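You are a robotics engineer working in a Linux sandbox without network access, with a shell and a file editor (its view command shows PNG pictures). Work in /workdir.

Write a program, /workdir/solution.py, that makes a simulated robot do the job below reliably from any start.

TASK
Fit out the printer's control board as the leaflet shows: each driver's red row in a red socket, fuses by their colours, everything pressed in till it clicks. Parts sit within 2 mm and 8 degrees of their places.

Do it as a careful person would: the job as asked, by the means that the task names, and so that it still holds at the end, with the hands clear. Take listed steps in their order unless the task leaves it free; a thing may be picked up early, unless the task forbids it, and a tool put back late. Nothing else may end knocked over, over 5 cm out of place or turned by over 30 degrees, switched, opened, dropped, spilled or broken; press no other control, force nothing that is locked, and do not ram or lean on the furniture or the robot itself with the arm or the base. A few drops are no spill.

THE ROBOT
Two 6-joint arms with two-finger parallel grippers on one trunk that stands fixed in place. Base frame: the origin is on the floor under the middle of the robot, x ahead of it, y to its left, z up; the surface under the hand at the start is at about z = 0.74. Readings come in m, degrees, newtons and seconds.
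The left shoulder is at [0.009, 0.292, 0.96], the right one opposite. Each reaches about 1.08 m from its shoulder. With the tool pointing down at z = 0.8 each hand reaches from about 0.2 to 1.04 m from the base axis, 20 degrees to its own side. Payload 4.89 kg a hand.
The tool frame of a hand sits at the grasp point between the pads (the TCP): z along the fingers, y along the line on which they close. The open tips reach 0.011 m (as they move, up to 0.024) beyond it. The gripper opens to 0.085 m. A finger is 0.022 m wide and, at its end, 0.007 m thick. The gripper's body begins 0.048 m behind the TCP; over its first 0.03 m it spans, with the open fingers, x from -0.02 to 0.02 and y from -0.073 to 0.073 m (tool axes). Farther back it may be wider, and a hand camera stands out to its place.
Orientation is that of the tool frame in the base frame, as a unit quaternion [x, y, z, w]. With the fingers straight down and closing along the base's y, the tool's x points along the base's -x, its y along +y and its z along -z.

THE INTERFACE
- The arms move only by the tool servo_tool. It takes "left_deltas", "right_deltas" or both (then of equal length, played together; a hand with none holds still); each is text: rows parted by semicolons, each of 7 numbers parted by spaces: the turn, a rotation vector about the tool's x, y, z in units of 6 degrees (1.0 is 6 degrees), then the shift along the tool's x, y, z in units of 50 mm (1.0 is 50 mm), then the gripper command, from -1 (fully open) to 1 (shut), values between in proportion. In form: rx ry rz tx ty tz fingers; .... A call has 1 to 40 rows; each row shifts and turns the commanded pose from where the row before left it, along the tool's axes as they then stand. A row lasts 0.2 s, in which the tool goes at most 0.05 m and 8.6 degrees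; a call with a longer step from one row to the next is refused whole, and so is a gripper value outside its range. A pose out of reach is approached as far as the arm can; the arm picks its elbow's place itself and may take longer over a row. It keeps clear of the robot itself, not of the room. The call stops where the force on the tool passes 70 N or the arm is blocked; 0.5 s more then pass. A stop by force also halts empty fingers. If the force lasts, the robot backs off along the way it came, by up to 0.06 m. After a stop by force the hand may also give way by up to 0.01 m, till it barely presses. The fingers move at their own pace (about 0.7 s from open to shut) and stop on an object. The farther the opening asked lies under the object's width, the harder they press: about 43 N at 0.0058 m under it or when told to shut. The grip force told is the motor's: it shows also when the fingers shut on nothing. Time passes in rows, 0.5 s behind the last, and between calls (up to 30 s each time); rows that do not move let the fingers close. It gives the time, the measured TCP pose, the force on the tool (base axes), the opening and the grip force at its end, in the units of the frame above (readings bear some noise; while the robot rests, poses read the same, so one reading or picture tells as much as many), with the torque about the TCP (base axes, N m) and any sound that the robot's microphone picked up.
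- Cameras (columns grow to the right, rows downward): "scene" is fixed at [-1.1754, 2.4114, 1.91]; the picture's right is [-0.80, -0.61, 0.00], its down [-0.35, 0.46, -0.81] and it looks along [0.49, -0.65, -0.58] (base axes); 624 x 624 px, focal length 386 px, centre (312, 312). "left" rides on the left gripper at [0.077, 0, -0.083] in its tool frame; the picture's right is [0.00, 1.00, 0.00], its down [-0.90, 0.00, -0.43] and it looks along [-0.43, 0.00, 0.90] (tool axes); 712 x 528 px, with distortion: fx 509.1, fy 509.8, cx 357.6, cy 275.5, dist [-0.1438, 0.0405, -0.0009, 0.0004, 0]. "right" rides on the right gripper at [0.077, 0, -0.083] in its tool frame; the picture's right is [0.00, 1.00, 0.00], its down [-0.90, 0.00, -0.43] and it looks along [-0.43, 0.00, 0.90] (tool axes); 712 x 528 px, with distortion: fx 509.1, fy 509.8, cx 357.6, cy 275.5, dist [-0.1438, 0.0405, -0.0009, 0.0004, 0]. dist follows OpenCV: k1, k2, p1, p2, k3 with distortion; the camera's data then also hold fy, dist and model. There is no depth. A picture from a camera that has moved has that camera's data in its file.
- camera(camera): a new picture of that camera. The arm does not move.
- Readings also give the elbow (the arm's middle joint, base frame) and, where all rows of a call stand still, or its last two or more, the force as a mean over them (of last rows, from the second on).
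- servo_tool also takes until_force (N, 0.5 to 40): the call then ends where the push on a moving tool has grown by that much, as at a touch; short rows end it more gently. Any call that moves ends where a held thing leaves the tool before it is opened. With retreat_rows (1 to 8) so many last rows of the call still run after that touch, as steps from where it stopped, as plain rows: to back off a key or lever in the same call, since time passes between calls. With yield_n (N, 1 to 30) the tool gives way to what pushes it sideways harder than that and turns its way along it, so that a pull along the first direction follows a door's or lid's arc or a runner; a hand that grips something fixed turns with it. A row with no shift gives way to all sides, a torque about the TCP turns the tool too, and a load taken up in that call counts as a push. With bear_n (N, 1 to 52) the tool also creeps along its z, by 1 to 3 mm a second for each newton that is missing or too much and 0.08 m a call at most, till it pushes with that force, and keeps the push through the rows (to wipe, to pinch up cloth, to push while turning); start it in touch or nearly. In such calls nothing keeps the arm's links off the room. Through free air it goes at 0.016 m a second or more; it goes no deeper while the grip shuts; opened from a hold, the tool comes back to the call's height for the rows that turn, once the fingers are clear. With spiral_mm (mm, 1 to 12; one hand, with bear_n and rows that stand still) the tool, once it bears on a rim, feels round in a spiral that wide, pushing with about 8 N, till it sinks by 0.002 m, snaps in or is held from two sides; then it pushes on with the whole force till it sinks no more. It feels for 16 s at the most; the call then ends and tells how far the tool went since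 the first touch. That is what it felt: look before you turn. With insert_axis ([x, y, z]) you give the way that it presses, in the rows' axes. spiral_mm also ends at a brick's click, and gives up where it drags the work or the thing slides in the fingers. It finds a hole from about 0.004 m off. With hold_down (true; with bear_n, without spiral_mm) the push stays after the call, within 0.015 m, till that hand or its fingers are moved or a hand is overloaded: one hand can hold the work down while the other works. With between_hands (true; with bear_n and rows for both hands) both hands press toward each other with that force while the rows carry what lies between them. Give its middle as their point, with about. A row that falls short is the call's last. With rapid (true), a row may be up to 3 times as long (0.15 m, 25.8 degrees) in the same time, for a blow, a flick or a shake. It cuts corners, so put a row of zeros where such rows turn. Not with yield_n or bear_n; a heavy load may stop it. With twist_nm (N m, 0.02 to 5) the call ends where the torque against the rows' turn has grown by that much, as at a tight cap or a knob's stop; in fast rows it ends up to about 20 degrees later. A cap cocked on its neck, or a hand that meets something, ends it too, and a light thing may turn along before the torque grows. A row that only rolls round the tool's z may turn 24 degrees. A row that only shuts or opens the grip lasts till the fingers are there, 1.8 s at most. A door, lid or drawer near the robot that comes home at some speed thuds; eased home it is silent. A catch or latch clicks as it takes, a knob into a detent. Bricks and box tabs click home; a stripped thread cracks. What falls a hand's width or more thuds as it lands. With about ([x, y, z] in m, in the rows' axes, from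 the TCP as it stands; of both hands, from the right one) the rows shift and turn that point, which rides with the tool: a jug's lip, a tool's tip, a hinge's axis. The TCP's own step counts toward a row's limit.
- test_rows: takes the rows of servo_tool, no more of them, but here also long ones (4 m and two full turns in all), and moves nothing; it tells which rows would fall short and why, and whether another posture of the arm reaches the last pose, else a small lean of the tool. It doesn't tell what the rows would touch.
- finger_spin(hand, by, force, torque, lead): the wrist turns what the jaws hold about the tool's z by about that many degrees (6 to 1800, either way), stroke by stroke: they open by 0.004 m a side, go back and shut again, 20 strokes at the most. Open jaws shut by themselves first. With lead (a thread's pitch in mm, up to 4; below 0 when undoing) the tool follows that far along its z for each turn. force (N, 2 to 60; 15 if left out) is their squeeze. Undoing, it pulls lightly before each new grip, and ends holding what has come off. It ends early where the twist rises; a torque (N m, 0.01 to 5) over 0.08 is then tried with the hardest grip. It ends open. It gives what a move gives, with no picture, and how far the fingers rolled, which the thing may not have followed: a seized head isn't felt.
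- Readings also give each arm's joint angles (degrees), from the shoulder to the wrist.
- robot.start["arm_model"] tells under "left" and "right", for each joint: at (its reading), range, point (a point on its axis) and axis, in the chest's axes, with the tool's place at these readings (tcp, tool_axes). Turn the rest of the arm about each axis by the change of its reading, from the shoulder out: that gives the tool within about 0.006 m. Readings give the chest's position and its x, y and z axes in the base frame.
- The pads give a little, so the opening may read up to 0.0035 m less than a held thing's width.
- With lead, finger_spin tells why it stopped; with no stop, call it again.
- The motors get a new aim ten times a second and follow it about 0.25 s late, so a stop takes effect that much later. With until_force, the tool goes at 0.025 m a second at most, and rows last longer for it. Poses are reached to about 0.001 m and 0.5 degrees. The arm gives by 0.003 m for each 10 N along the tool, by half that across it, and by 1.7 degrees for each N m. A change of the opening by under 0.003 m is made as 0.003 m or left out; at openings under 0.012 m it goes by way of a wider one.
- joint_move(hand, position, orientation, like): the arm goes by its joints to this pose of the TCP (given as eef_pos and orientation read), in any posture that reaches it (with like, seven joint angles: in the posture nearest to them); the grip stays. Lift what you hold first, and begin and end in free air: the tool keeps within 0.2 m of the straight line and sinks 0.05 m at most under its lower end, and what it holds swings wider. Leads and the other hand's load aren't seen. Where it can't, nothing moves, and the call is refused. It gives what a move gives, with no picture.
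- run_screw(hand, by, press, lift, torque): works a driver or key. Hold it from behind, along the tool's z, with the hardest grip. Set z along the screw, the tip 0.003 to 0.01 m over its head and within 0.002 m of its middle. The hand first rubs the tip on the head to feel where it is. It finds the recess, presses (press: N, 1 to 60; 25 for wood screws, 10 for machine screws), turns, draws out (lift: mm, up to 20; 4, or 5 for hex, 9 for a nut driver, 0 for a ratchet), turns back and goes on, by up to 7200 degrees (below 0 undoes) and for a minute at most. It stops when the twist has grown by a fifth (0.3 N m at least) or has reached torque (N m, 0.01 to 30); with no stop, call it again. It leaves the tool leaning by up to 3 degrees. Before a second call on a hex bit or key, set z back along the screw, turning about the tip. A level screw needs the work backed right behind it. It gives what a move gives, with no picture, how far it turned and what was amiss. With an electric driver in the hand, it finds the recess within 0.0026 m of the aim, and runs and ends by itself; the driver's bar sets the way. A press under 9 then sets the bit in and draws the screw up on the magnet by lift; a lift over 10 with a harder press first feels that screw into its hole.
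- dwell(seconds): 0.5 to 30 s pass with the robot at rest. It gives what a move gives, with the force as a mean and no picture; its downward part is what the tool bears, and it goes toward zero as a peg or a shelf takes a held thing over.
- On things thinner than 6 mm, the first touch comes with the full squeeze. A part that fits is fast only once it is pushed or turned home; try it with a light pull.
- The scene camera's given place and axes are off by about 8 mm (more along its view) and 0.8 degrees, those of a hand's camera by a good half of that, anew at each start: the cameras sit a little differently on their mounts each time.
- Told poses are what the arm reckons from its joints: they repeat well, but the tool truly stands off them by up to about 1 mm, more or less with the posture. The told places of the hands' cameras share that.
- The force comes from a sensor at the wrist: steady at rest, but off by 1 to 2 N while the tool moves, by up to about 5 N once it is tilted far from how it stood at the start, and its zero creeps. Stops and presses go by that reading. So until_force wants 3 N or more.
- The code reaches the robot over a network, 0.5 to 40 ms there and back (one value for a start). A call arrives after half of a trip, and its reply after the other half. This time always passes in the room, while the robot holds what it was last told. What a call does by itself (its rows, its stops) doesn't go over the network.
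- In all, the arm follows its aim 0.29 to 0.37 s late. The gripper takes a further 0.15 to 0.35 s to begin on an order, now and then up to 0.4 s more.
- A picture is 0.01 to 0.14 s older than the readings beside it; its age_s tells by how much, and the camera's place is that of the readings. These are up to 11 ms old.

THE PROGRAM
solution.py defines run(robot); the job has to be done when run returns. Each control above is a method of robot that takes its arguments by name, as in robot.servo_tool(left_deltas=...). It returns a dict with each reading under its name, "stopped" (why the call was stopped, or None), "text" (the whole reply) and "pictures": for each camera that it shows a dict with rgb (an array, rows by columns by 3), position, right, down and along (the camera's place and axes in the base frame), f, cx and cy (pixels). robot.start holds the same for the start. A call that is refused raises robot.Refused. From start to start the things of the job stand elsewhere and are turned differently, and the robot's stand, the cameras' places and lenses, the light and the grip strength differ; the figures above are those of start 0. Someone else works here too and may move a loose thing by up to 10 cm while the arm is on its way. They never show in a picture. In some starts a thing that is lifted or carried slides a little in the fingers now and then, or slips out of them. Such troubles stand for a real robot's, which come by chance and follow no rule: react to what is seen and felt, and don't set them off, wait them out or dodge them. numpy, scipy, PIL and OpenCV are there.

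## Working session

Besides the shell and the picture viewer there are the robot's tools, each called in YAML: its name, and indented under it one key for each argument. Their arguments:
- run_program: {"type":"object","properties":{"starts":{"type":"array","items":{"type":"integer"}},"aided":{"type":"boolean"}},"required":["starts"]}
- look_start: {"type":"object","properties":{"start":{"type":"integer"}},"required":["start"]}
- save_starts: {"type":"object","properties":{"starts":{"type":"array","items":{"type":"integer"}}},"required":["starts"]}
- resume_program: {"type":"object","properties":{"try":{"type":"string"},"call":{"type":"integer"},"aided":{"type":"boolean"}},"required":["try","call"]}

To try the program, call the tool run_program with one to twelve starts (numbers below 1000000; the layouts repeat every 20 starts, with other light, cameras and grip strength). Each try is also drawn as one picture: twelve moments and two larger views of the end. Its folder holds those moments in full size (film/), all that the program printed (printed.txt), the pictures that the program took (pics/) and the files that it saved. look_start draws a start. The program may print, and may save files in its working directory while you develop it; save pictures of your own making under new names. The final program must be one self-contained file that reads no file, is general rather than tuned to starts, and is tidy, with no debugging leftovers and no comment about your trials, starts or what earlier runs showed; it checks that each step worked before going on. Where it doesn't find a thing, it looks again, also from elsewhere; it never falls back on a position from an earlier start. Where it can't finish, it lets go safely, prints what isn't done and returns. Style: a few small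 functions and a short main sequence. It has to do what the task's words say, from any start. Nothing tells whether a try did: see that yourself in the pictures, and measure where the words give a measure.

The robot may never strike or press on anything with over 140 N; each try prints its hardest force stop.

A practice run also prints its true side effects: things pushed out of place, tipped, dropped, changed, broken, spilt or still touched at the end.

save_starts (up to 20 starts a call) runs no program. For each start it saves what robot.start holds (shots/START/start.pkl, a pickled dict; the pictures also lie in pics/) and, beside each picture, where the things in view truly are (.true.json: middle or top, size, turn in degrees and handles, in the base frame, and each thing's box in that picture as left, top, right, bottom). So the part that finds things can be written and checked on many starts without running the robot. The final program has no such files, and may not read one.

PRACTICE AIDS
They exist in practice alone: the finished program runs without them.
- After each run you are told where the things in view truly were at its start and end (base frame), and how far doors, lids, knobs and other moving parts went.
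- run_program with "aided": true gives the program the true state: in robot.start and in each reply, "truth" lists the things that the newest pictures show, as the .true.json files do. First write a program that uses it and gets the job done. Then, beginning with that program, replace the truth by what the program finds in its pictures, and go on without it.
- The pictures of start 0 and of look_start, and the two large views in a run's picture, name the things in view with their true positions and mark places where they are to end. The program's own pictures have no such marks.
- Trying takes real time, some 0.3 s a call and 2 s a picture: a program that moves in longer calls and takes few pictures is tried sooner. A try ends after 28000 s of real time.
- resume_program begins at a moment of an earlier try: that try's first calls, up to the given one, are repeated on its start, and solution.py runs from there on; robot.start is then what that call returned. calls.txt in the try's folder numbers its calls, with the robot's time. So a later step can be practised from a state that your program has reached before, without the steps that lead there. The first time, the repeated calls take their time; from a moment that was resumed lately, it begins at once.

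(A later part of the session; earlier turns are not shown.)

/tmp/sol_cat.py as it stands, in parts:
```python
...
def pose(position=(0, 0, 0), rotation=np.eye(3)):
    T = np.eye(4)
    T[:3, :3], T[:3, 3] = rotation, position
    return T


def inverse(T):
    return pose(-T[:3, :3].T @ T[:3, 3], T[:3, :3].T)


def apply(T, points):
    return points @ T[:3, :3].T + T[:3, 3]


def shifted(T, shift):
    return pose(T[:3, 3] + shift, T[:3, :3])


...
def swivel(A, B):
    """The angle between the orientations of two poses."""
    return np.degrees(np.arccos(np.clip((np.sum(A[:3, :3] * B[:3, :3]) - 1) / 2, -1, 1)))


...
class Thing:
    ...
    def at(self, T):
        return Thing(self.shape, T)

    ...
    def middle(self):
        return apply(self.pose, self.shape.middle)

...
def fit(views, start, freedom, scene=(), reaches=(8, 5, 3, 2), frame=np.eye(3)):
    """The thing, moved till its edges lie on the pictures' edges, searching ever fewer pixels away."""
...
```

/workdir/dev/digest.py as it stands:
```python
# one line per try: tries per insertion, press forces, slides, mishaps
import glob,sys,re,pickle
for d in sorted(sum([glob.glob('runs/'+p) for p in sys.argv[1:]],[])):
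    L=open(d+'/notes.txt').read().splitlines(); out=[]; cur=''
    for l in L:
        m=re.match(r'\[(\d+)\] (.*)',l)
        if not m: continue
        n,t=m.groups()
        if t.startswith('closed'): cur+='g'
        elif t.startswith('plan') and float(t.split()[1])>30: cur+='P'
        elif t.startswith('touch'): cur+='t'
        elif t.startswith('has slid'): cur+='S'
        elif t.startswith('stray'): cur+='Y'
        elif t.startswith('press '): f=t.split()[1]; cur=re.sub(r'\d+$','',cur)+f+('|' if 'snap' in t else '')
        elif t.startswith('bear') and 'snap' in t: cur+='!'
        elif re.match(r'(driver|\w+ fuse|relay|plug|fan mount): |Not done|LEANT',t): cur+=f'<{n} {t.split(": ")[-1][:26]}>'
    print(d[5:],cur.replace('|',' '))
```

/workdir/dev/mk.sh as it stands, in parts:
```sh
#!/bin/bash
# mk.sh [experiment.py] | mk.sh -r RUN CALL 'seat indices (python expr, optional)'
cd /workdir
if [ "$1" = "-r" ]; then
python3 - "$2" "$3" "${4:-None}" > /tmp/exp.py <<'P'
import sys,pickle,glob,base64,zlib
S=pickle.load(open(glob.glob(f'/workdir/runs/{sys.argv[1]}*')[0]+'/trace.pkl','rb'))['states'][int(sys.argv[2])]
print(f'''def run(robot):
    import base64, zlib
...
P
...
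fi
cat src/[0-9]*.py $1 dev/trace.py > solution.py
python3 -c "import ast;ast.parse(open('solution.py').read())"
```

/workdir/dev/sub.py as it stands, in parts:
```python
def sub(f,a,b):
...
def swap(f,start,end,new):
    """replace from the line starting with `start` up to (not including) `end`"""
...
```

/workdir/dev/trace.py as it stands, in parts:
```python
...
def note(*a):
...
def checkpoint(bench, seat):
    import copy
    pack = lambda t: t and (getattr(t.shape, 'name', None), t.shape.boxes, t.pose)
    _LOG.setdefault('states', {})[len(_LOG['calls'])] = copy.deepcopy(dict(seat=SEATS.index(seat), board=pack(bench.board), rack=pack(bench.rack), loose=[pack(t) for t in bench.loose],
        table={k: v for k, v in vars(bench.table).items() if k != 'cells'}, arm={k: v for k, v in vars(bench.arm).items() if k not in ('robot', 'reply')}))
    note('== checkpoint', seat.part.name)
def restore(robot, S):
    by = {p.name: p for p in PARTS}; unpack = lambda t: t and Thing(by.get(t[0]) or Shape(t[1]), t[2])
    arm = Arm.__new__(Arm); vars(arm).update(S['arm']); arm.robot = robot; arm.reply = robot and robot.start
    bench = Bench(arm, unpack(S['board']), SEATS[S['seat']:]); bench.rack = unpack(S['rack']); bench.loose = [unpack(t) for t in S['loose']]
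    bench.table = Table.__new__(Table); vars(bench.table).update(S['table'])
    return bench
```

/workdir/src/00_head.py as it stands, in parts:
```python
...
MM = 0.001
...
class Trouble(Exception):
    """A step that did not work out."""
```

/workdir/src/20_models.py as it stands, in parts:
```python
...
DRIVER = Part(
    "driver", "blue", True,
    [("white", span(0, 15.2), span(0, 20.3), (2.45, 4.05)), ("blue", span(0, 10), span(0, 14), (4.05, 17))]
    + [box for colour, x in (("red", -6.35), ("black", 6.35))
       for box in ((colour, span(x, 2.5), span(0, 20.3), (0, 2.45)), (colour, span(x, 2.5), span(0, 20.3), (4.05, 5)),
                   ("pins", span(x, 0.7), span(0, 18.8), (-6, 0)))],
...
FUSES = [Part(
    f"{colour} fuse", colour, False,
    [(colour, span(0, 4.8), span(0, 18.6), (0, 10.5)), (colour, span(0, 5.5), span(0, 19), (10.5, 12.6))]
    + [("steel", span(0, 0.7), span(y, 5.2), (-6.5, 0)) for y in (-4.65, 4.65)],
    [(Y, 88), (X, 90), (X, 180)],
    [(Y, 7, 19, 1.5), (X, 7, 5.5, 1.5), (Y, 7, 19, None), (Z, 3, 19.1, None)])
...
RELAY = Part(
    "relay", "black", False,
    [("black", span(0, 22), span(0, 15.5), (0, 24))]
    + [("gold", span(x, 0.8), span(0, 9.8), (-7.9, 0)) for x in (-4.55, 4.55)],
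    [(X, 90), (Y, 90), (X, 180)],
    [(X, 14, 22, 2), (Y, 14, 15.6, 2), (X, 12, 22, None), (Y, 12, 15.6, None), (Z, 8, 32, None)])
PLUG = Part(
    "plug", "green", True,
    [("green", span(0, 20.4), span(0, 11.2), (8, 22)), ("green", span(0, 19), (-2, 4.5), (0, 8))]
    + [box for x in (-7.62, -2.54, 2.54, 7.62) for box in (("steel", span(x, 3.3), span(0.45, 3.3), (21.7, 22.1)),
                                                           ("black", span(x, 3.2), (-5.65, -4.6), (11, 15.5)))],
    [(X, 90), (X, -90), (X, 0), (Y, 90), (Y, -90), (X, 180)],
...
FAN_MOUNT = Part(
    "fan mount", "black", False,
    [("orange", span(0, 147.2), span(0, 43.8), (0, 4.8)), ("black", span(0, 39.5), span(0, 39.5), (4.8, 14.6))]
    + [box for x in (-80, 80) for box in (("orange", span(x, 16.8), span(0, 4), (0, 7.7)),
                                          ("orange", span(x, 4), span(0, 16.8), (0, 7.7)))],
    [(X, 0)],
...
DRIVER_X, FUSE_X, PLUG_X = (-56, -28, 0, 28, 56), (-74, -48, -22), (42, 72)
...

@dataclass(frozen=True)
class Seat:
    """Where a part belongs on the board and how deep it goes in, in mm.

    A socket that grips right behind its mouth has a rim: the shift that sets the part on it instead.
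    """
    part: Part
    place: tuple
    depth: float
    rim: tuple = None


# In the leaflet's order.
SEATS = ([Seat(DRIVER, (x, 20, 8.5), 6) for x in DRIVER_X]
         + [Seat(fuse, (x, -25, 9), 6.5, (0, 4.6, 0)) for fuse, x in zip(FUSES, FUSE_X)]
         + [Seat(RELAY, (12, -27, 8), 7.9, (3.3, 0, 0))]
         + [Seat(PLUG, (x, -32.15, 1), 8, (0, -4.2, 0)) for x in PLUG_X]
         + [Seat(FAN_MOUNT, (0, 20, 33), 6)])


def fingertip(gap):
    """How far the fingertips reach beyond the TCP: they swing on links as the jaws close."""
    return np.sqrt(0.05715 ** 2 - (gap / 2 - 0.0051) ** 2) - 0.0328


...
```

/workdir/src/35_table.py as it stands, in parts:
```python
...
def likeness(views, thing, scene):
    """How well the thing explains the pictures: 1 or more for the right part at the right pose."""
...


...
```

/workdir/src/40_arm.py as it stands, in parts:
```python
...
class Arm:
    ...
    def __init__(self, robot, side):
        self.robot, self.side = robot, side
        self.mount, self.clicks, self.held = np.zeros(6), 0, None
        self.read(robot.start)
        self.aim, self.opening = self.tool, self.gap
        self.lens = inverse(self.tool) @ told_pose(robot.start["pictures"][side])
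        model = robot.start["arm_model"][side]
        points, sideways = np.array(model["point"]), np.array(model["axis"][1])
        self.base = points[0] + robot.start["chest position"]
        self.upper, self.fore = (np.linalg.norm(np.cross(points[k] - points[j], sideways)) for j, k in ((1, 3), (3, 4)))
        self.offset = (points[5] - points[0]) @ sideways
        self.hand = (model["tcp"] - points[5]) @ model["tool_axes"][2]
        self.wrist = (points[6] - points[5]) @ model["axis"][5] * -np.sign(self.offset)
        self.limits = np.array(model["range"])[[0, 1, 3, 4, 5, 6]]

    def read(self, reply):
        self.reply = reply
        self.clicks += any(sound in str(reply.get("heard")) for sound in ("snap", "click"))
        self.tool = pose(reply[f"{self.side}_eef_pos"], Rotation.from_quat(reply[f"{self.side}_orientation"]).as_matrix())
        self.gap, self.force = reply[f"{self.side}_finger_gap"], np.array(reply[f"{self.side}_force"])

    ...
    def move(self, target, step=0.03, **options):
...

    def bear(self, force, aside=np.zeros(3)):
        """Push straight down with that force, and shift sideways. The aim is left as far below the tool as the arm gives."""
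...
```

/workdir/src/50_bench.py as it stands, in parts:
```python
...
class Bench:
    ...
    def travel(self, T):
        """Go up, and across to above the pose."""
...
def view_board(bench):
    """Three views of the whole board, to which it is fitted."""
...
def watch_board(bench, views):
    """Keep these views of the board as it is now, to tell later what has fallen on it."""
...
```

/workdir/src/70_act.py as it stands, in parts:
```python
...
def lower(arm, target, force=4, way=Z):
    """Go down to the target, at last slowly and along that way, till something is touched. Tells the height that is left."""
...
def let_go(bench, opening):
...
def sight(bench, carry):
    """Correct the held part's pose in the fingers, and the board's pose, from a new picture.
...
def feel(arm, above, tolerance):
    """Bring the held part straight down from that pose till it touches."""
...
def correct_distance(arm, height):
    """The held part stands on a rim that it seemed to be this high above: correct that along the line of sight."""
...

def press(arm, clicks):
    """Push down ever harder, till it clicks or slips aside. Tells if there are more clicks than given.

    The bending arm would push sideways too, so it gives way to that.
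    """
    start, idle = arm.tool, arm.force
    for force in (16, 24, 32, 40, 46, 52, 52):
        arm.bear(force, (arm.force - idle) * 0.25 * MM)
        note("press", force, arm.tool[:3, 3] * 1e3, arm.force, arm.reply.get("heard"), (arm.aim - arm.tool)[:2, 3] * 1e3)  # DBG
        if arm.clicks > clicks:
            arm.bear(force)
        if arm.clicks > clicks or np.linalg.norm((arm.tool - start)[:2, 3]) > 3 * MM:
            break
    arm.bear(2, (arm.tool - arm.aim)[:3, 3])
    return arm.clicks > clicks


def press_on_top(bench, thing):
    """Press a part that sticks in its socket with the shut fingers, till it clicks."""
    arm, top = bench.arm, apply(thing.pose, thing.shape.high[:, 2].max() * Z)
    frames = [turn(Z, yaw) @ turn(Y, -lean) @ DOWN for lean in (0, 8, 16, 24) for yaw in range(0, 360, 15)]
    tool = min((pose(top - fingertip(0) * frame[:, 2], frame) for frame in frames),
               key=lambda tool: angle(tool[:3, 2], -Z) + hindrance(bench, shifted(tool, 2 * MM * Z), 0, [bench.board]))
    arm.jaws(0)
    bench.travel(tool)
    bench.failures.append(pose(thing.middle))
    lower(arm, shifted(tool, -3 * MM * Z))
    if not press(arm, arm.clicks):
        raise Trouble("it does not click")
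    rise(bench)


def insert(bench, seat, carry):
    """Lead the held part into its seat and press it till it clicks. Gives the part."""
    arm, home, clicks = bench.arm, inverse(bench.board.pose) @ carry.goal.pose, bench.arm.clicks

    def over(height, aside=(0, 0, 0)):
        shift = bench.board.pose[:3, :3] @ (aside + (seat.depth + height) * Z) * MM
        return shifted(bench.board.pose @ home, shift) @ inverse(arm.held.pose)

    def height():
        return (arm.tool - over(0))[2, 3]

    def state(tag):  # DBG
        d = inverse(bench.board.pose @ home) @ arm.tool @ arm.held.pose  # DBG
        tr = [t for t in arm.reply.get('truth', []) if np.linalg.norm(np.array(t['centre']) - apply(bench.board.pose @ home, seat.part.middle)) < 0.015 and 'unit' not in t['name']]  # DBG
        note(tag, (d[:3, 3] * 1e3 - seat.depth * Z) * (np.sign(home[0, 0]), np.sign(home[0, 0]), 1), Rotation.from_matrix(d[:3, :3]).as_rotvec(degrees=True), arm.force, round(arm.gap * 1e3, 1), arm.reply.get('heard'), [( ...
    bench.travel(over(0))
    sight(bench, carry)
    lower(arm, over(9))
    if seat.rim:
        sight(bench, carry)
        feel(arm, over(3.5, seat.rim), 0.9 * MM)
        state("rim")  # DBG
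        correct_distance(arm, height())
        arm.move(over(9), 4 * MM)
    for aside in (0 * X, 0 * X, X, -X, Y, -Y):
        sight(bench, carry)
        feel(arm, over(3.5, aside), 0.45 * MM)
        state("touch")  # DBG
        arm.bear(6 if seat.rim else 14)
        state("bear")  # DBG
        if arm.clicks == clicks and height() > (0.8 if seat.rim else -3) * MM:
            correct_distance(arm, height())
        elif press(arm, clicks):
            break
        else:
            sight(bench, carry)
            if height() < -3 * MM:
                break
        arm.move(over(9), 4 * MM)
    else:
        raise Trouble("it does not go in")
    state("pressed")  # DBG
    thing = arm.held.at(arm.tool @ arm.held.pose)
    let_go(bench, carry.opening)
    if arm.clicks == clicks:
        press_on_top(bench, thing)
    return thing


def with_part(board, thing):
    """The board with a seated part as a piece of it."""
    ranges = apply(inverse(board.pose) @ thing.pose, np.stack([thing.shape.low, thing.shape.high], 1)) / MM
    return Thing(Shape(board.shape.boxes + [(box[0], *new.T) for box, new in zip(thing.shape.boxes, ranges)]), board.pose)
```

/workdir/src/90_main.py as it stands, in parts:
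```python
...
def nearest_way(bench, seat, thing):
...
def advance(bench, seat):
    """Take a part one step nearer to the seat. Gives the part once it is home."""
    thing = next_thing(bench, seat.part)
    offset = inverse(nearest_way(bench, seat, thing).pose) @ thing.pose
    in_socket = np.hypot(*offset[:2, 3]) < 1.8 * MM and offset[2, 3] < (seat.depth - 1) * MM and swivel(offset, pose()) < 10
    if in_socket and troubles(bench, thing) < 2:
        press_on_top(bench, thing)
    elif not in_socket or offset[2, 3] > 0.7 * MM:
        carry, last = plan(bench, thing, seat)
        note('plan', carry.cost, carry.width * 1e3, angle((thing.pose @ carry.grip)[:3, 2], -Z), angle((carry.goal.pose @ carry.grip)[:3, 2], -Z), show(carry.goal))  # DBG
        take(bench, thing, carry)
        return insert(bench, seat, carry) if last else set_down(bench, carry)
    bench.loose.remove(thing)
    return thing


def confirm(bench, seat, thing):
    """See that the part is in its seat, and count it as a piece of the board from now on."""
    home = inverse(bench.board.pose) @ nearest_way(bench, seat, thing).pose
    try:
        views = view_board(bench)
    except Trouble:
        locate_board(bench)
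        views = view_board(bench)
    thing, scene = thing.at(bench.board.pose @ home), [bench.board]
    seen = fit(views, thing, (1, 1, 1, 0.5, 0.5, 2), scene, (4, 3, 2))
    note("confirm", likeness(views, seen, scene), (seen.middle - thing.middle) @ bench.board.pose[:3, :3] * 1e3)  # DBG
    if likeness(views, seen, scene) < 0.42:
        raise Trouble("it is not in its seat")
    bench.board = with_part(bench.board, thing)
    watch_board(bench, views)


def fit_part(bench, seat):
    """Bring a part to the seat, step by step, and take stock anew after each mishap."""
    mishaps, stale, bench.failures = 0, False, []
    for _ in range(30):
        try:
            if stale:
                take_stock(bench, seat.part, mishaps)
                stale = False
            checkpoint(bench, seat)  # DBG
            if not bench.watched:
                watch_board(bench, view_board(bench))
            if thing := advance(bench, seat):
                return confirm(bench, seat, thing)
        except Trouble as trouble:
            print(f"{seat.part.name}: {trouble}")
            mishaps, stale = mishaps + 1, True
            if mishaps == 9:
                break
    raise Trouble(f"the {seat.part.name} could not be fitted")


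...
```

```bash
cd /workdir && cat > /tmp/ed.py <<'E'
exec(open('dev/sub.py').read())
swap('20_models.py','@dataclass(frozen=True)\nclass Seat:','def fingertip','''@dataclass(frozen=True)
class Seat:
    """Where a part belongs on the board, how deep it goes in, and the shift that sets it on the rim instead, in mm."""
    part: Part
    place: tuple
    depth: float
    rim: tuple


# In the leaflet's order.
SEATS = ([Seat(DRIVER, (x, 20, 8.5), 6, (0, 5, 0)) for x in DRIVER_X]
         + [Seat(fuse, (x, -25, 9), 6.5, (0, 4.6, 0)) for fuse, x in zip(FUSES, FUSE_X)]
         + [Seat(RELAY, (12, -27, 8), 7.9, (3.3, 0, 0))]
         + [Seat(PLUG, (x, -32.15, 1), 8, (0, -4.2, 0)) for x in PLUG_X]
         + [Seat(FAN_MOUNT, (0, 20, 33), 6, (5.5, 0, 0))])


''')
swap('70_act.py','def press(arm, clicks):','def press_on_top','''def press(arm, mouth=np.inf):
    """Push down ever harder till it clicks, slips aside, or won't get below the mouth's height. Tells if it clicked.

    The bending arm would push sideways too, so it gives way to that.
    """
    start, idle = arm.tool, arm.force
    for force in (8, 16, 24, 32, 40, 46, 52, 52):
        arm.bear(force, (arm.force - idle) * 0.25 * MM)
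        note("press", force, arm.tool[:3, 3] * 1e3, arm.force, arm.reply.get("heard"), (arm.aim - arm.tool)[:2, 3] * 1e3, (arm.tool[2, 3] - mouth) * 1e3 - 1)  # DBG
        if arm.clicked or np.linalg.norm((arm.tool - start)[:2, 3]) > 3 * MM or force >= 24 and arm.tool[2, 3] > mouth:
            break
    if arm.clicked:
        arm.bear(max(force, 16))
    arm.bear(2, (arm.tool - arm.aim)[:3, 3])
    return arm.clicked


''')
sub('70_act.py','''    lower(arm, shifted(tool, -3 * MM * Z))
    if not press(arm, arm.clicks):''','''    arm.clicked = False
    lower(arm, shifted(tool, -3 * MM * Z))
    if not press(arm):''')
swap('70_act.py','def insert(bench, seat, carry):','def with_part','''def insert(bench, seat, carry):
    """Lead the held part into its seat and press it till it clicks. Gives the part.

    A touch on the rim first tells how far down the part hangs. One that sticks is left there, not pulled out.
    """
    arm, home = bench.arm, inverse(bench.board.pose) @ carry.goal.pose

    def over(height, aside=(0, 0, 0)):
        shift = bench.board.pose[:3, :3] @ (aside + (seat.depth + height) * Z) * MM
        return shifted(bench.board.pose @ home, shift) @ inverse(arm.held.pose)

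    def state(tag):  # DBG
        d = inverse(bench.board.pose @ home) @ arm.tool @ arm.held.pose  # DBG
        tr = [t for t in arm.reply.get('truth', []) if np.linalg.norm(np.array(t['centre']) - apply(bench.board.pose @ home, seat.part.middle)) < 0.015 and 'unit' not in t['name']]  # DBG
        note(tag, (d[:3, 3] * 1e3 - seat.depth * Z) * (np.sign(home[0, 0]), np.sign(home[0, 0]), 1), Rotation.from_matrix(d[:3, :3]).as_rotvec(degrees=True), arm.force, round(arm.gap * 1e3, 1), arm.reply.get('heard'), [(t['centre'], t['yaw'], t['tilt']) for t in tr])  # DBG
    bench.travel(over(0))
    sight(bench, carry)
    lower(arm, over(9))
    for aside in (0 * X, 0 * X, X, -X, Y, -Y):
        sight(bench, carry)
        feel(arm, over(3.5, seat.rim), 0.9 * MM)
        state("rim")  # DBG
        correct_distance(arm, (arm.tool - over(0))[2, 3])
        arm.move(over(9), 4 * MM)
        sight(bench, carry)
        arm.clicked, mouth = False, over(-1)[2, 3]
        feel(arm, over(3.5, aside), 0.45 * MM)
        state("touch")  # DBG
        if press(arm, mouth) or arm.tool[2, 3] < mouth:
            state("pressed")  # DBG
            thing = arm.held.at(arm.tool @ arm.held.pose)
            let_go(bench, carry.opening)
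            if not arm.clicked:
                raise Trouble("it sticks in its socket")
            return thing
        arm.move(over(9), 4 * MM)
    raise Trouble("it does not go in")


''')
sub('40_arm.py','self.mount, self.clicks, self.held = np.zeros(6), 0, None','self.mount, self.clicked, self.held = np.zeros(6), False, None')
sub('40_arm.py','self.clicks += any(','self.clicked |= any(')
sub('90_main.py',"in_socket = np.hypot(*offset[:2, 3]) < 1.8 * MM and offset[2, 3] < (seat.depth - 1) * MM and swivel(offset, pose()) < 10",
 "in_socket = np.hypot(*offset[:2, 3]) < 1.6 * MM and offset[2, 3] < (seat.depth + 1) * MM and swivel(offset, pose()) < 9\n    note('offset', offset[:3, 3] * 1e3, swivel(offset, pose())) if thing.middle[2] > 0.78 else 0  # DBG")
swap('90_main.py','def confirm(bench','def fit_part','''def confirm(bench, seat, thing):
    """Count the clicked part as a piece of the board from now on, unless new pictures show its seat empty."""
    bare, thing = bench.board, nearest_way(bench, seat, thing)
    bench.board = with_part(bare, thing)
    try:
        views = view_board(bench)
    except Trouble:
        bench.watched = None
        return
    thing, bare = thing.at(bench.board.pose @ inverse(bare.pose) @ thing.pose), bare.at(bench.board.pose)
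    seen = fit(views, thing, (1, 1, 1, 0.5, 0.5, 2), [bare], (4, 3, 2))
    note("confirm", likeness(views, seen, [bare]), (seen.middle - thing.middle) @ bench.board.pose[:3, :3] * 1e3)  # DBG
    if likeness(views, seen, [bare]) < 0.33:
        bench.board = bare
        raise Trouble("it is not in its seat")
    watch_board(bench, views)


''')
s=open('dev/trace.py').read()
s=s.replace("arm.robot = robot;","arm.robot = robot; arm.clicked = False;")
open('dev/trace.py','w').write(s)
E
python3 /tmp/ed.py; grep -n "clicks" src/*.py | grep -v '"""'; dev/mk.sh; grep -n checkpoint runs/028_start32/notes.txt | tr '\n' ' ' | sed 's/== checkpoint//g' | sed 's/[0-9]*://g'; echo; grep -h "refit" runs/028_start{16,34}/notes.txt | tail -4; grep -h "\] board" runs/028_start{2,34}/notes.txt | tail -3
```

```text
[40]  driver [67]  driver [104]  driver [153]  driver [169]  driver [209]  driver [226]  driver [310]  driver [326]  driver [342]  driver [383]  driver [402]  driver [418]  driver [525]  driver [562]  red fuse [615]  red fuse [631]  red fuse [673]  blue fuse [690]  blue fuse [780]  blue fuse [790]  blue fuse [807]  blue fuse [854]  yellow fuse [870]  yellow fuse [911]  relay [930]  relay [974]  plug [990]  plug [1035]  plug [1053]  plug [1143]  plug [1185]  fan mount 
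[1106] refit [-0.12 -1.03  0.43] 0.38
[1133] refit [0.18 0.13 0.02] 0.306
[1152] refit [-0.01 -1.25  0.51] 0.38
[1179] refit [-0.13  0.22  0.18] 0.307
[1140] board [875.75 829.57 787.95] -55.127 [   0.16 1089.79    0.23  786.45]
[1143] board [994.87 725.98 788.79] -155.263 [   0.27 1279.72    0.21 1841.38]
[1146] board [716.46 555.55 785.72] -41.849 [    0.48 14529.51     0.27  7242.84]
```

run_program:
  starts: [32,24,26,28,33,35]
  aided: true

```text
start 32: the program ran to its end; ended at 1920 s after 872 calls; force stops 0; side effects: none; picture: runs/029_start32/film.png
truly, at the start (base frame, m): control unit middle [0.867, -0.185, 0.786], turned 175.0 degrees; stepper driver middle [0.67, 0.022, 0.747], turned 38.0 degrees; stepper driver middle [0.708, -0.062, 0.747], turned -107.0 degrees; stepper driver middle [0.758, -0.028, 0.747], turned -119.0 degrees; stepper driver middle [0.97, 0.046, 0.747], turned 86.0 degrees; stepper driver middle [0.8, 0.06, 0.747], turned 50.0 degrees; red fuse middle [0.943, -0.292, 0.742], turned 12.0 degrees; blue fuse middle [0.745, -0.41, 0.742], turned 76.0 degrees; yellow fuse middle [0.812, -0.382, 0.742], turned -87.0 degrees; relay middle [0.701, -0.473, 0.748], turned -87.0 degrees; terminal plug middle [0.734, -0.378, 0.746], turned 84.0 degrees; terminal plug middle [0.797, -0.442, 0.746], turned 127.0 degrees; fan mount middle [0.682, -0.193, 0.747], turned 120.0 degrees; fuse rack middle [0.802, -0.32, 0.745], turned -90.0 degrees
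truly, at the end (base frame, m): control unit middle [0.867, -0.185, 0.786], turned 175.0 degrees; stepper driver middle [0.921, -0.21, 0.807], turned 175.0 degrees; stepper driver middle [0.893, -0.208, 0.807], turned 175.0 degrees; stepper driver middle [0.865, -0.205, 0.807], turned 175.0 degrees; stepper driver middle [0.81, -0.2, 0.807], turned 175.0 degrees; stepper driver middle [0.838, -0.203, 0.807], turned 175.0 degrees; red fuse middle [0.943, -0.166, 0.805], turned 175.0 degrees; blue fuse middle [0.917, -0.165, 0.805], turned 175.0 degrees; yellow fuse middle [0.891, -0.162, 0.805], turned 175.0 degrees; relay middle [0.858, -0.158, 0.81], turned -5.0 degrees; terminal plug middle [0.828, -0.15, 0.805], turned 175.0 degrees; terminal plug middle [0.798, -0.147, 0.805], turned 175.0 degrees; fan mount middle [0.865, -0.205, 0.833], turned 175.0 degrees; fuse rack middle [0.802, -0.32, 0.745], turned -90.0 degrees; control board leaflet middle [1.115, -0.219, 0.873], turned -91.0 degrees; red tape gun middle [0.816, 0.209, 0.769], turned 10.0 degrees
truly, parts that move: shipping carton left bottom flap turns from 90 (shut) to 0 (open) degrees: 0 at the start, 0 to 0 on the way, 0 at the end; shipping carton front bottom flap turns from 90 (shut) to 0 (open) degrees: 0 at the start, 0 to 0 on the way, 0 at the end; shipping carton back bottom flap turns from 90 (shut) to 0 (open) degrees: 0 at the start, 0 to 0 on the way, 0 at the end; shipping carton back wall turns from 90 (shut) to 0 (open) degrees: 178 at the start, 178 to 178 on the way, 178 at the end; shipping carton right bottom flap turns from 90 (shut) to 0 (open) degrees: -0 at the start, -0 to -0 on the way, -0 at the end; shipping carton right wall turns from 90 (shut) to 0 (open) degrees: 2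 at the start, 2 to 2 on the way, 2 at the end; shipping carton back top flap turns from 90 (shut) to 0 (open) degrees: 0 at the start, 0 to 0 on the way, 0 at the end; shipping carton right top flap turns from 90 (shut) to 0 (open) degrees: -0 at the start, -0 to -0 on the way, -0 at the end
[414] red fuse: it is not in the fingers
[872] All parts have clicked into their seats.
[872] cpu 260.717

start 24: the program ran to its end; ended at 2631 s after 1139 calls; force stops 0; side effects: none; picture: runs/029_start24/film.png
truly, at the start (base frame, m): control unit middle [0.845, -0.188, 0.786], turned -105.0 degrees; stepper driver middle [0.745, 0.017, 0.747], turned -107.0 degrees; stepper driver middle [0.65, -0.027, 0.747], turned -82.0 degrees; stepper driver middle [0.908, -0.037, 0.751], turned -83.0 degrees; stepper driver middle [0.858, 0.016, 0.747], turned 109.0 degrees; stepper driver middle [0.765, -0.034, 0.747], turned 148.0 degrees; red fuse middle [0.836, -0.339, 0.745], turned 96.0 degrees; blue fuse middle [0.732, -0.317, 0.744], turned 121.0 degrees; yellow fuse middle [0.753, -0.441, 0.742], turned -40.0 degrees; relay middle [0.785, -0.497, 0.748], turned 140.0 degrees; terminal plug middle [0.922, -0.336, 0.746], turned -109.0 degrees; terminal plug middle [0.926, -0.415, 0.746], turned -155.0 degrees; fan mount middle [0.695, -0.186, 0.747], turned 100.0 degrees; red tape gun middle [0.816, 0.159, 0.769], turned 10.0 degrees; shipping carton right bottom flap middle [0.7, 0.365, 0.744], turned to -0.0 degrees (shut 90.0, open 0.0); shipping carton back bottom flap middle [0.696, 0.395, 0.751], turned to 0.0 degrees (shut 90.0, open 0.0)
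truly, at the end (base frame, m): control unit middle [0.845, -0.188, 0.786], turned -105.0 degrees; stepper driver middle [0.871, -0.166, 0.807], turned -105.0 degrees; stepper driver middle [0.878, -0.139, 0.807], turned -104.0 degrees; stepper driver middle [0.85, -0.247, 0.807], turned -104.0 degrees; stepper driver middle [0.857, -0.22, 0.807], turned -105.0 degrees; stepper driver middle [0.864, -0.193, 0.807], turned -105.0 degrees; red fuse middle [0.84, -0.11, 0.805], turned 75.0 degrees; blue fuse middle [0.833, -0.135, 0.805], turned -105.0 degrees; yellow fuse middle [0.826, -0.16, 0.805], turned -105.0 degrees; relay middle [0.816, -0.193, 0.81], turned 76.0 degrees; terminal plug middle [0.803, -0.221, 0.805], turned -104.0 degrees; terminal plug middle [0.796, -0.249, 0.805], turned -104.0 degrees; fan mount middle [0.864, -0.193, 0.833], turned 75.0 degrees; control board leaflet middle [1.075, -0.256, 0.873], turned -85.0 degrees; fuse rack middle [0.756, -0.349, 0.745], turned -84.0 degrees; red tape gun middle [0.816, 0.159, 0.769], turned 10.0 degrees
truly, parts that move: shipping carton right bottom flap turns from 90 (shut) to 0 (open) degrees: -0 at the start, -0 to -0 on the way, -0 at the end; shipping carton back bottom flap turns from 90 (shut) to 0 (open) degrees: 0 at the start, 0 to 0 on the way, 0 at the end; shipping carton back wall turns from 90 (shut) to 0 (open) degrees: 178 at the start, 178 to 178 on the way, 178 at the end; shipping carton right wall turns from 90 (shut) to 0 (open) degrees: 2 at the start, 2 to 2 on the way, 2 at the end; shipping carton back top flap turns from 90 (shut) to 0 (open) degrees: 0 at the start, 0 to 0 on the way, 0 at the end; shipping carton right top flap turns from 90 (shut) to 0 (open) degrees: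 -0 at the start, -0 to -0 on the way, -0 at the end
[319] driver: it sticks in its socket
[519] driver: it is not in the fingers
[909] plug: it is not in the fingers
[1139] All parts have clicked into their seats.
[1139] cpu 420.958

start 26: the program ran to its end; ended at 2416 s after 942 calls; force stops 0; side effects: none; picture: runs/029_start26/film.png
truly, at the start (base frame, m): control unit middle [0.832, -0.16, 0.786], turned -90.0 degrees; stepper driver middle [0.648, -0.14, 0.747], turned -143.0 degrees; stepper driver middle [0.805, 0.025, 0.747], turned -84.0 degrees; stepper driver middle [0.927, -0.045, 0.747], turned 88.0 degrees; stepper driver middle [0.712, -0.01, 0.747], turned 135.0 degrees; stepper driver middle [0.875, 0.028, 0.747], turned -85.0 degrees; red fuse middle [0.867, -0.287, 0.744], turned 133.0 degrees; blue fuse middle [0.787, -0.413, 0.742], turned -33.0 degrees; yellow fuse middle [0.784, -0.332, 0.745], turned 46.0 degrees; relay middle [0.953, -0.359, 0.748], turned -31.0 degrees; terminal plug middle [0.639, -0.288, 0.746], turned -64.0 degrees; terminal plug middle [0.651, -0.21, 0.746], turned 86.0 degrees; fan mount middle [0.716, -0.167, 0.747], turned 91.0 degrees; fuse rack middle [0.802, -0.32, 0.745], turned -90.0 degrees; red tape gun middle [0.816, 0.209, 0.769], turned 10.0 degrees
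truly, at the end (base frame, m): control unit middle [0.832, -0.16, 0.786], turned -90.0 degrees; stepper driver middle [0.852, -0.104, 0.807], turned -90.0 degrees; stepper driver middle [0.852, -0.16, 0.807], turned -90.0 degrees; stepper driver middle [0.852, -0.216, 0.807], turned -90.0 degrees; stepper driver middle [0.852, -0.132, 0.807], turned -90.0 degrees; stepper driver middle [0.852, -0.188, 0.807], turned -90.0 degrees; red fuse middle [0.794, -0.287, 0.742], turned -169.0 degrees; blue fuse middle [0.787, -0.413, 0.742], turned -33.0 degrees; yellow fuse middle [0.788, -0.331, 0.745], turned 45.0 degrees; relay middle [0.953, -0.359, 0.748], turned -31.0 degrees; terminal plug middle [0.639, -0.288, 0.746], turned -64.0 degrees; terminal plug middle [0.651, -0.21, 0.746], turned 86.0 degrees; fan mount middle [0.716, -0.167, 0.747], turned 91.0 degrees; fuse rack middle [0.806, -0.319, 0.745], turned -90.0 degrees; control board leaflet middle [1.135, -0.136, 0.873], turned -98.0 degrees; shipping carton left bottom flap middle [0.7, 0.625, 0.748], turned to 0.0 degrees (shut 90.0, open 0.0)
truly, parts that move: shipping carton left bottom flap turns from 90 (shut) to 0 (open) degrees: 0 at the start, 0 to 0 on the way, 0 at the end; shipping carton front bottom flap turns from 90 (shut) to 0 (open) degrees: 0 at the start, 0 to 0 on the way, 0 at the end; shipping carton back bottom flap turns from 90 (shut) to 0 (open) degrees: 0 at the start, 0 to 0 on the way, 0 at the end; shipping carton back wall turns from 90 (shut) to 0 (open) degrees: 178 at the start, 178 to 178 on the way, 178 at the end; shipping carton right bottom flap turns from 90 (shut) to 0 (open) degrees: -0 at the start, -0 to -0 on the way, -0 at the end; shipping carton right wall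 turns from 90 (shut) to 0 (open) degrees: 2 at the start, 2 to 2 on the way, 2 at the end; shipping carton back top flap turns from 90 (shut) to 0 (open) degrees: 0 at the start, 0 to 0 on the way, 0 at the end; shipping carton right top flap turns from 90 (shut) to 0 (open) degrees: -0 at the start, -0 to -0 on the way, -0 at the end
[212] driver: it is not in the fingers
[396] driver: it is not in the fingers
[465] driver: it is not in the fingers
[557] red fuse: it is not in the fingers
[604] red fuse: it is not in the fingers
[652] red fuse: it is not in the fingers
[700] red fuse: it is not in the fingers
[748] red fuse: it is not in the fingers
[796] red fuse: it is not in the fingers
[844] red fuse: it is not in the fingers
[893] red fuse: it is not in the fingers
[941] red fuse: it is not in the fingers
[942] Stopped: the red fuse could not be fitted. Not fitted: red fuse, blue fuse, yellow fuse, relay, plug, plug, fan mount.
[942] cpu 633.609

start 28: the program ran to its end; ended at 1893 s after 811 calls; force stops 0; side effects: none; picture: runs/029_start28/film.png
truly, at the start (base frame, m): control unit middle [0.846, -0.16, 0.786], turned -90.0 degrees; stepper driver middle [0.78, 0.023, 0.747], turned -5.0 degrees; stepper driver middle [0.838, 0.023, 0.747], turned -177.0 degrees; stepper driver middle [0.744, -0.027, 0.747], turned 167.0 degrees; stepper driver middle [0.898, 0.014, 0.747], turned 137.0 degrees; stepper driver middle [0.958, -0.001, 0.747], turned -74.0 degrees; red fuse middle [0.808, -0.386, 0.742], turned -19.0 degrees; blue fuse middle [0.644, -0.25, 0.742], turned -97.0 degrees; yellow fuse middle [0.9, -0.336, 0.745], turned -80.0 degrees; relay middle [0.639, -0.354, 0.748], turned -130.0 degrees; terminal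 plug middle [0.828, -0.467, 0.746], turned -50.0 degrees; terminal plug middle [0.72, -0.438, 0.746], turned -68.0 degrees; fan mount middle [0.675, -0.071, 0.747], turned 89.0 degrees; red tape gun middle [0.816, 0.209, 0.769], turned 10.0 degrees
truly, at the end (base frame, m): control unit middle [0.846, -0.16, 0.786], turned -90.0 degrees; stepper driver middle [0.866, -0.131, 0.807], turned -89.0 degrees; stepper driver middle [0.866, -0.159, 0.807], turned -90.0 degrees; stepper driver middle [0.865, -0.103, 0.807], turned -90.0 degrees; stepper driver middle [0.866, -0.187, 0.807], turned -90.0 degrees; stepper driver middle [0.866, -0.215, 0.807], turned -90.0 degrees; red fuse middle [0.821, -0.086, 0.805], turned 90.0 degrees; blue fuse middle [0.82, -0.112, 0.805], turned -90.0 degrees; yellow fuse middle [0.82, -0.138, 0.805], turned -90.0 degrees; relay middle [0.819, -0.172, 0.81], turned -90.0 degrees; terminal plug middle [0.814, -0.232, 0.805], turned -89.0 degrees; fan mount middle [0.866, -0.159, 0.833], turned -90.0 degrees; red tape gun middle [0.816, 0.209, 0.769], turned 10.0 degrees; fuse rack middle [0.871, -0.316, 0.745], turned -80.0 degrees; control board leaflet middle [1.111, -0.138, 0.873], turned -92.0 degrees; shipping carton left bottom flap middle [0.7, 0.625, 0.748], turned to 0.0 degrees (shut 90.0, open 0.0)
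truly, parts that move: shipping carton left bottom flap turns from 90 (shut) to 0 (open) degrees: 0 at the start, 0 to 0 on the way, 0 at the end; shipping carton front bottom flap turns from 90 (shut) to 0 (open) degrees: 0 at the start, 0 to 0 on the way, 0 at the end; shipping carton back bottom flap turns from 90 (shut) to 0 (open) degrees: 0 at the start, 0 to 0 on the way, 0 at the end; shipping carton back wall turns from 90 (shut) to 0 (open) degrees: 178 at the start, 178 to 178 on the way, 178 at the end; shipping carton right bottom flap turns from 90 (shut) to 0 (open) degrees: -0 at the start, -0 to -0 on the way, -0 at the end; shipping carton right wall turns from 90 (shut) to 0 (open) degrees: 2 at the start, 2 to 2 on the way, 2 at the end; shipping carton back top flap turns from 90 (shut) to 0 (open) degrees: 0 at the start, 0 to 0 on the way, 0 at the end; shipping carton right top flap turns from 90 (shut) to 0 (open) degrees: -0 at the start, -0 to -0 on the way, -0 at the end
[811] All parts have clicked into their seats.
[811] cpu 204.126

start 33: the program ran to its end; ended at 1909 s after 849 calls; force stops 0; side effects: none; picture: runs/029_start33/film.png
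truly, at the start (base frame, m): control unit middle [0.838, -0.191, 0.786], turned -96.0 degrees; stepper driver middle [0.721, -0.163, 0.747], turned 117.0 degrees; stepper driver middle [0.769, 0.025, 0.747], turned -45.0 degrees; stepper driver middle [0.839, -0.006, 0.747], turned 75.0 degrees; stepper driver middle [0.978, -0.056, 0.747], turned 73.0 degrees; stepper driver middle [0.922, -0.056, 0.747], turned 23.0 degrees; red fuse middle [0.86, -0.385, 0.742], turned 57.0 degrees; blue fuse middle [0.694, -0.224, 0.742], turned 7.0 degrees; yellow fuse middle [0.777, -0.374, 0.745], turned -135.0 degrees; relay middle [0.684, -0.5, 0.748], turned -93.0 degrees; terminal plug middle [0.942, -0.336, 0.746], turned 49.0 degrees; fan mount middle [0.659, -0.091, 0.747], turned -85.0 degrees; fuse rack middle [0.739, -0.362, 0.745], turned -87.0 degrees; red tape gun middle [0.816, 0.159, 0.769], turned 10.0 degrees; shipping carton right bottom flap middle [0.7, 0.365, 0.744], turned to -0.0 degrees (shut 90.0, open 0.0); shipping carton back bottom flap middle [0.696, 0.395, 0.751], turned to 0.0 degrees (shut 90.0, open 0.0)
truly, at the end (base frame, m): control unit middle [0.838, -0.19, 0.786], turned -97.0 degrees; stepper driver middle [0.864, -0.137, 0.807], turned -96.0 degrees; stepper driver middle [0.861, -0.165, 0.807], turned -96.0 degrees; stepper driver middle [0.858, -0.193, 0.807], turned -96.0 degrees; stepper driver middle [0.851, -0.248, 0.807], turned -96.0 degrees; stepper driver middle [0.854, -0.221, 0.807], turned -96.0 degrees; red fuse middle [0.821, -0.114, 0.805], turned -97.0 degrees; blue fuse middle [0.819, -0.14, 0.805], turned -97.0 degrees; yellow fuse middle [0.815, -0.166, 0.805], turned -97.0 degrees; relay middle [0.81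, -0.199, 0.81], turned 83.0 degrees; terminal plug middle [0.798, -0.258, 0.805], turned -96.0 degrees; terminal plug middle [0.801, -0.228, 0.805], turned -97.0 degrees; fan mount middle [0.858, -0.193, 0.833], turned -97.0 degrees; red tape gun middle [0.816, 0.159, 0.769], turned 10.0 degrees; fuse rack middle [0.739, -0.362, 0.745], turned -87.0 degrees; control board leaflet middle [1.107, -0.316, 0.873], turned -87.0 degrees
truly, parts that move: shipping carton right bottom flap turns from 90 (shut) to 0 (open) degrees: -0 at the start, -0 to -0 on the way, -0 at the end; shipping carton back bottom flap turns from 90 (shut) to 0 (open) degrees: 0 at the start, 0 to 0 on the way, 0 at the end; shipping carton left bottom flap turns from 90 (shut) to 0 (open) degrees: 0 at the start, 0 to 0 on the way, 0 at the end; shipping carton front bottom flap turns from 90 (shut) to 0 (open) degrees: 0 at the start, 0 to 0 on the way, 0 at the end; shipping carton right wall turns from 90 (shut) to 0 (open) degrees: 2 at the start, 2 to 2 on the way, 2 at the end; shipping carton back top flap turns from 90 (shut) to 0 (open) degrees: 0 at the start, 0 to 0 on the way, 0 at the end; shipping carton back wall turns from 90 (shut) to 0 (open) degrees: 178 at the start, 178 to 178 on the way, 178 at the end; shipping carton right top flap turns from 90 (shut) to 0 (open) degrees: -0 at the start, -0 to -0 on the way, -0 at the end
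[849] All parts have clicked into their seats.
[849] cpu 247.915

start 35: the program ran to its end; ended at 2401 s after 990 calls; force stops 0; side effects: none; picture: runs/029_start35/film.png
truly, at the start (base frame, m): control unit middle [0.833, -0.243, 0.786], turned -111.0 degrees; stepper driver middle [0.637, -0.165, 0.747], turned -45.0 degrees; stepper driver middle [0.72, -0.051, 0.747], turned -138.0 degrees; stepper driver middle [0.69, -0.132, 0.747], turned -45.0 degrees; stepper driver middle [0.81, -0.101, 0.747], turned -116.0 degrees; stepper driver middle [0.963, -0.055, 0.747], turned 164.0 degrees; red fuse middle [0.904, -0.447, 0.742], turned 83.0 degrees; blue fuse middle [0.797, -0.401, 0.745], turned 23.0 degrees; yellow fuse middle [0.767, -0.468, 0.742], turned -113.0 degrees; relay middle [0.643, -0.486, 0.748], turned 151.0 degrees; terminal plug middle [0.968, -0.25, 0.746], turned -121.0 degrees; terminal plug middle [0.952, -0.383, 0.746], turned 138.0 degrees; fan mount middle [0.696, -0.3, 0.747], turned -93.0 degrees; fuse rack middle [0.825, -0.398, 0.745], turned -89.0 degrees; red tape gun middle [0.816, 0.109, 0.769], turned 10.0 degrees
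truly, at the end (base frame, m): control unit middle [0.834, -0.244, 0.786], turned -111.0 degrees; stepper driver middle [0.873, -0.199, 0.807], turned -111.0 degrees; stepper driver middle [0.852, -0.251, 0.807], turned -111.0 degrees; stepper driver middle [0.863, -0.225, 0.807], turned -111.0 degrees; stepper driver middle [0.842, -0.277, 0.807], turned -111.0 degrees; stepper driver middle [0.832, -0.303, 0.807], turned -111.0 degrees; red fuse middle [0.837, -0.166, 0.805], turned 69.0 degrees; blue fuse middle [0.828, -0.19, 0.805], turned -111.0 degrees; yellow fuse middle [0.819, -0.214, 0.805], turned -111.0 degrees; relay middle [0.805, -0.245, 0.81], turned 69.0 degrees; terminal plug middle [0.778, -0.299, 0.805], turned -111.0 degrees; terminal plug middle [0.789, -0.271, 0.805], turned -111.0 degrees; fan mount middle [0.852, -0.251, 0.833], turned -111.0 degrees; fuse rack middle [0.825, -0.397, 0.745], turned -89.0 degrees; control board leaflet middle [1.12, -0.319, 0.873], turned -96.0 degrees; shipping carton left bottom flap middle [0.7, 0.525, 0.748], turned to 0.0 degrees (shut 90.0, open 0.0)
truly, parts that move: shipping carton left bottom flap turns from 90 (shut) to 0 (open) degrees: 0 at the start, 0 to 0 on the way, 0 at the end; shipping carton right bottom flap turns from 90 (shut) to 0 (open) degrees: -0 at the start, -0 to -0 on the way, -0 at the end; shipping carton right wall turns from 90 (shut) to 0 (open) degrees: 2 at the start, 2 to 2 on the way, 2 at the end; shipping carton back wall turns from 90 (shut) to 0 (open) degrees: 178 at the start, 178 to 178 on the way, 178 at the end; shipping carton back bottom flap turns from 90 (shut) to 0 (open) degrees: 0 at the start, 0 to 0 on the way, 0 at the end; shipping carton right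 top flap turns from 90 (shut) to 0 (open) degrees: -0 at the start, -0 to -0 on the way, -0 at the end; shipping carton back top flap turns from 90 (shut) to 0 (open) degrees: 0 at the start, 0 to 0 on the way, 0 at the end
[196] driver: it is not in the fingers
[308] driver: it is not in the fingers
[537] blue fuse: the fingers met something above it
[990] All parts have clicked into their seats.
[990] cpu 421.054
```

```bash
cd /workdir && cp -r src bak/src_029; python3 dev/digest.py '029_*'; awk -F'[][]' '($2>=540 && $2<=750)' runs/029_start26/notes.txt | grep "inspect\|plan\|closed\|lower\|red fuse\|\] rack" | grep -v "raw\|hint" | cut -c1-200
```

```text
029_start24 ggSt32 ggSt32 ggt24t24t24t24t24t40<319 it sticks in its socket>Yggt24t24 gggt32 g<519 it is not in the fingers>Ygggt24 ggt24 ggt24 ggt24 ggt32 gg<909 it is not in the fingers>gggt24 ggt16 gt32 
029_start26 ggt16 ggt32 gg<212 it is not in the fingers>Ygggt24 ggt24 Pg<396 it is not in the fingers>gg<465 it is not in the fingers>gt32 Pg<557 it is not in the fingers>Yg<604 it is not in the fingers>Yg<652 it is not in the fingers>Yg<700 it is not in the fingers>YYg<748 it is not in the fingers>YYg<796 it is not in the fingers>YYg<844 it is not in the fingers>YYg<893 it is not in the fingers>YYg<941 it is not in the fingers>
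029_start28 ggt16 gggt24 ggt24 ggt32 Pgggt32 ggt16 ggt24 ggt24 gt32 ggt32 ggt24 gt32 
029_start32 ggSt16 ggSt24t32 ggSt16 gggt32 gggt16 g<414 it is not in the fingers>ggSt24 ggt24 ggSt16 ggt40 ggt32 ggt32 gt40 
029_start33 gggt24 gggt24 gggt16 gggt24 gggt24 ggt32 gt24 ggt24 ggt32 gggt24 ggt24 gt24 
029_start35 ggt24 ggt32 g<196 it is not in the fingers>ggt24 g<308 it is not in the fingers>Yggt24 ggt24 ggt32 <537 the fingers met something >Pggt24 ggt24 ggt24 gggt24t24 ggt24t32 gt40 
[547] == checkpoint red fuse
[553] inspect 1.041 red fuse [ 867.8  -286.94  742.52] tilt 87.9 xz -1.00 yz -0.00 yaw -33.3 low 0.0 [-1.35 -0.23  0.13]
[553] plan 36.582 12.86 40.0 40.0 red fuse [668.51 -16.84 743.52] tilt 87.9 xz -1.00 yz -0.00 yaw -33.3 low 1.0
[555] lower [ 0.12 -0.17 -0.  ] [-1.1  0.4  2.4] None
[557] closed 0.0 12.86 [-0.9  0.4  2.7] [ 0.92 -0.97  0.1 ] 28.5
[557] red fuse: it is not in the fingers
[585] part 1.222 red fuse [ 867.51 -282.41  742.43] tilt 87.8 xz -1.00 yz -0.00 yaw 12.0 low -0.1
[585] rack thing [ 802.69 -320.61  745.01] tilt 0.0 xz 0.00 yz -0.00 yaw 89.9 low -1.0 [0.5  0.16 0.18 0.13 0.15] [13.41 11.76  9.73  9.25  8.98]
[594] == checkpoint red fuse
[600] inspect 1.191 red fuse [ 867.   -282.3   742.52] tilt 87.9 xz -1.00 yz -0.00 yaw 12.1 low 0.0 [-0.51  0.11  0.09]
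[600] plan 16.785 19.1 2.08 2.0 red fuse [668.49 -17.01 742.5 ] tilt 88.0 xz -1.00 yz 0.00 yaw -179.9 low 0.0
[602] lower [ 0.49 -0.13  1.08] [0.4 0.7 0.7] None
[604] closed 0.0 19.1 [-0.3  0.1  3.5] [ 0.69 -0.13  2.68] 28.7
[604] red fuse: it is not in the fingers
[632] part 1.281 red fuse [ 860.61 -284.25  742.53] tilt 87.7 xz -1.00 yz 0.01 yaw 12.4 low -0.0
[632] rack thing [ 802.16 -320.61  745.  ] tilt 0.0 xz 0.00 yz 0.00 yaw 88.9 low -1.0 [0.48 0.11 0.11 0.11] [12.78 10.72  9.58  9.03  8.9 ]
[641] == checkpoint red fuse
[647] inspect 1.168 red fuse [ 859.88 -284.14  742.52] tilt 87.9 xz -1.00 yz -0.00 yaw 12.5 low 0.0 [-0.73  0.12 -0.  ]
[647] plan 16.698 19.1 2.084 2.0 red fuse [668.52 -16.91 742.5 ] tilt 88.0 xz -1.00 yz 0.00 yaw -179.9 low 0.0
[650] lower [0.42 0.11 0.68] [0.6 0.  2.2] None
[652] closed 0.0 19.1 [-0.4  0.3  5.8] [0.62 0.21 2.48] 29.3
[652] red fuse: it is not in the fingers
[680] part 1.206 red fuse [ 851.19 -285.69  742.42] tilt 87.8 xz -1.00 yz -0.00 yaw 13.9 low -0.1
[680] rack thing [ 802.35 -319.46  745.  ] tilt 0.0 xz -0.00 yz 0.00 yaw 89.7 low -1.0 [0.45 0.13 0.16 0.11 0.08] [10.38  9.43  9.06  8.83  8.75]
[690] == checkpoint red fuse
[696] inspect 1.151 red fuse [ 851.78 -285.53  742.52] tilt 87.9 xz -1.00 yz -0.00 yaw 12.9 low 0.0 [0.59 0.17 0.1 ]
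[696] plan 17.051 19.1 2.129 2.0 red fuse [669.72 -20.56 742.5 ] tilt 88.0 xz -1.00 yz 0.00 yaw 179.6 low 0.0
[698] lower [-0.37  0.61  0.86] [ 0.5 -0.3  1.9] None
[700] closed 0.0 19.1 [-0.1 -0.2  6.2] [-0.27  0.51  2.46] 30.0
[700] red fuse: it is not in the fingers
[728] part 1.232 red fuse [ 843.23 -288.13  742.43] tilt 87.9 xz -1.00 yz -0.01 yaw 12.0 low -0.2
[728] rack thing [ 802.83 -320.47  745.  ] tilt 0.0 xz 0.00 yz -0.00 yaw 89.8 low -1.0 [0.48 0.15 0.13 0.16 0.1 ] [13.42 11.77  9.41  9.03  8.81]
[737] == checkpoint red fuse
[743] inspect 1.152 red fuse [ 842.26 -288.29  742.51] tilt 88.0 xz -1.00 yz -0.00 yaw 11.9 low 0.0 [-0.97 -0.15  0.08]
[743] plan 16.387 19.1 1.983 2.0 red fuse [668.51 -17.08 742.5 ] tilt 88.0 xz -1.00 yz 0.00 yaw -179.9 low 0.0
[746] lower [-1.41  0.56  1.12] [ 0.1 -1.   2. ] None
[748] closed 0.0 19.1 [-0.7  1.   5. ] [-1.41  0.46  2.62] 27.5
[748] red fuse: it is not in the fingers
```

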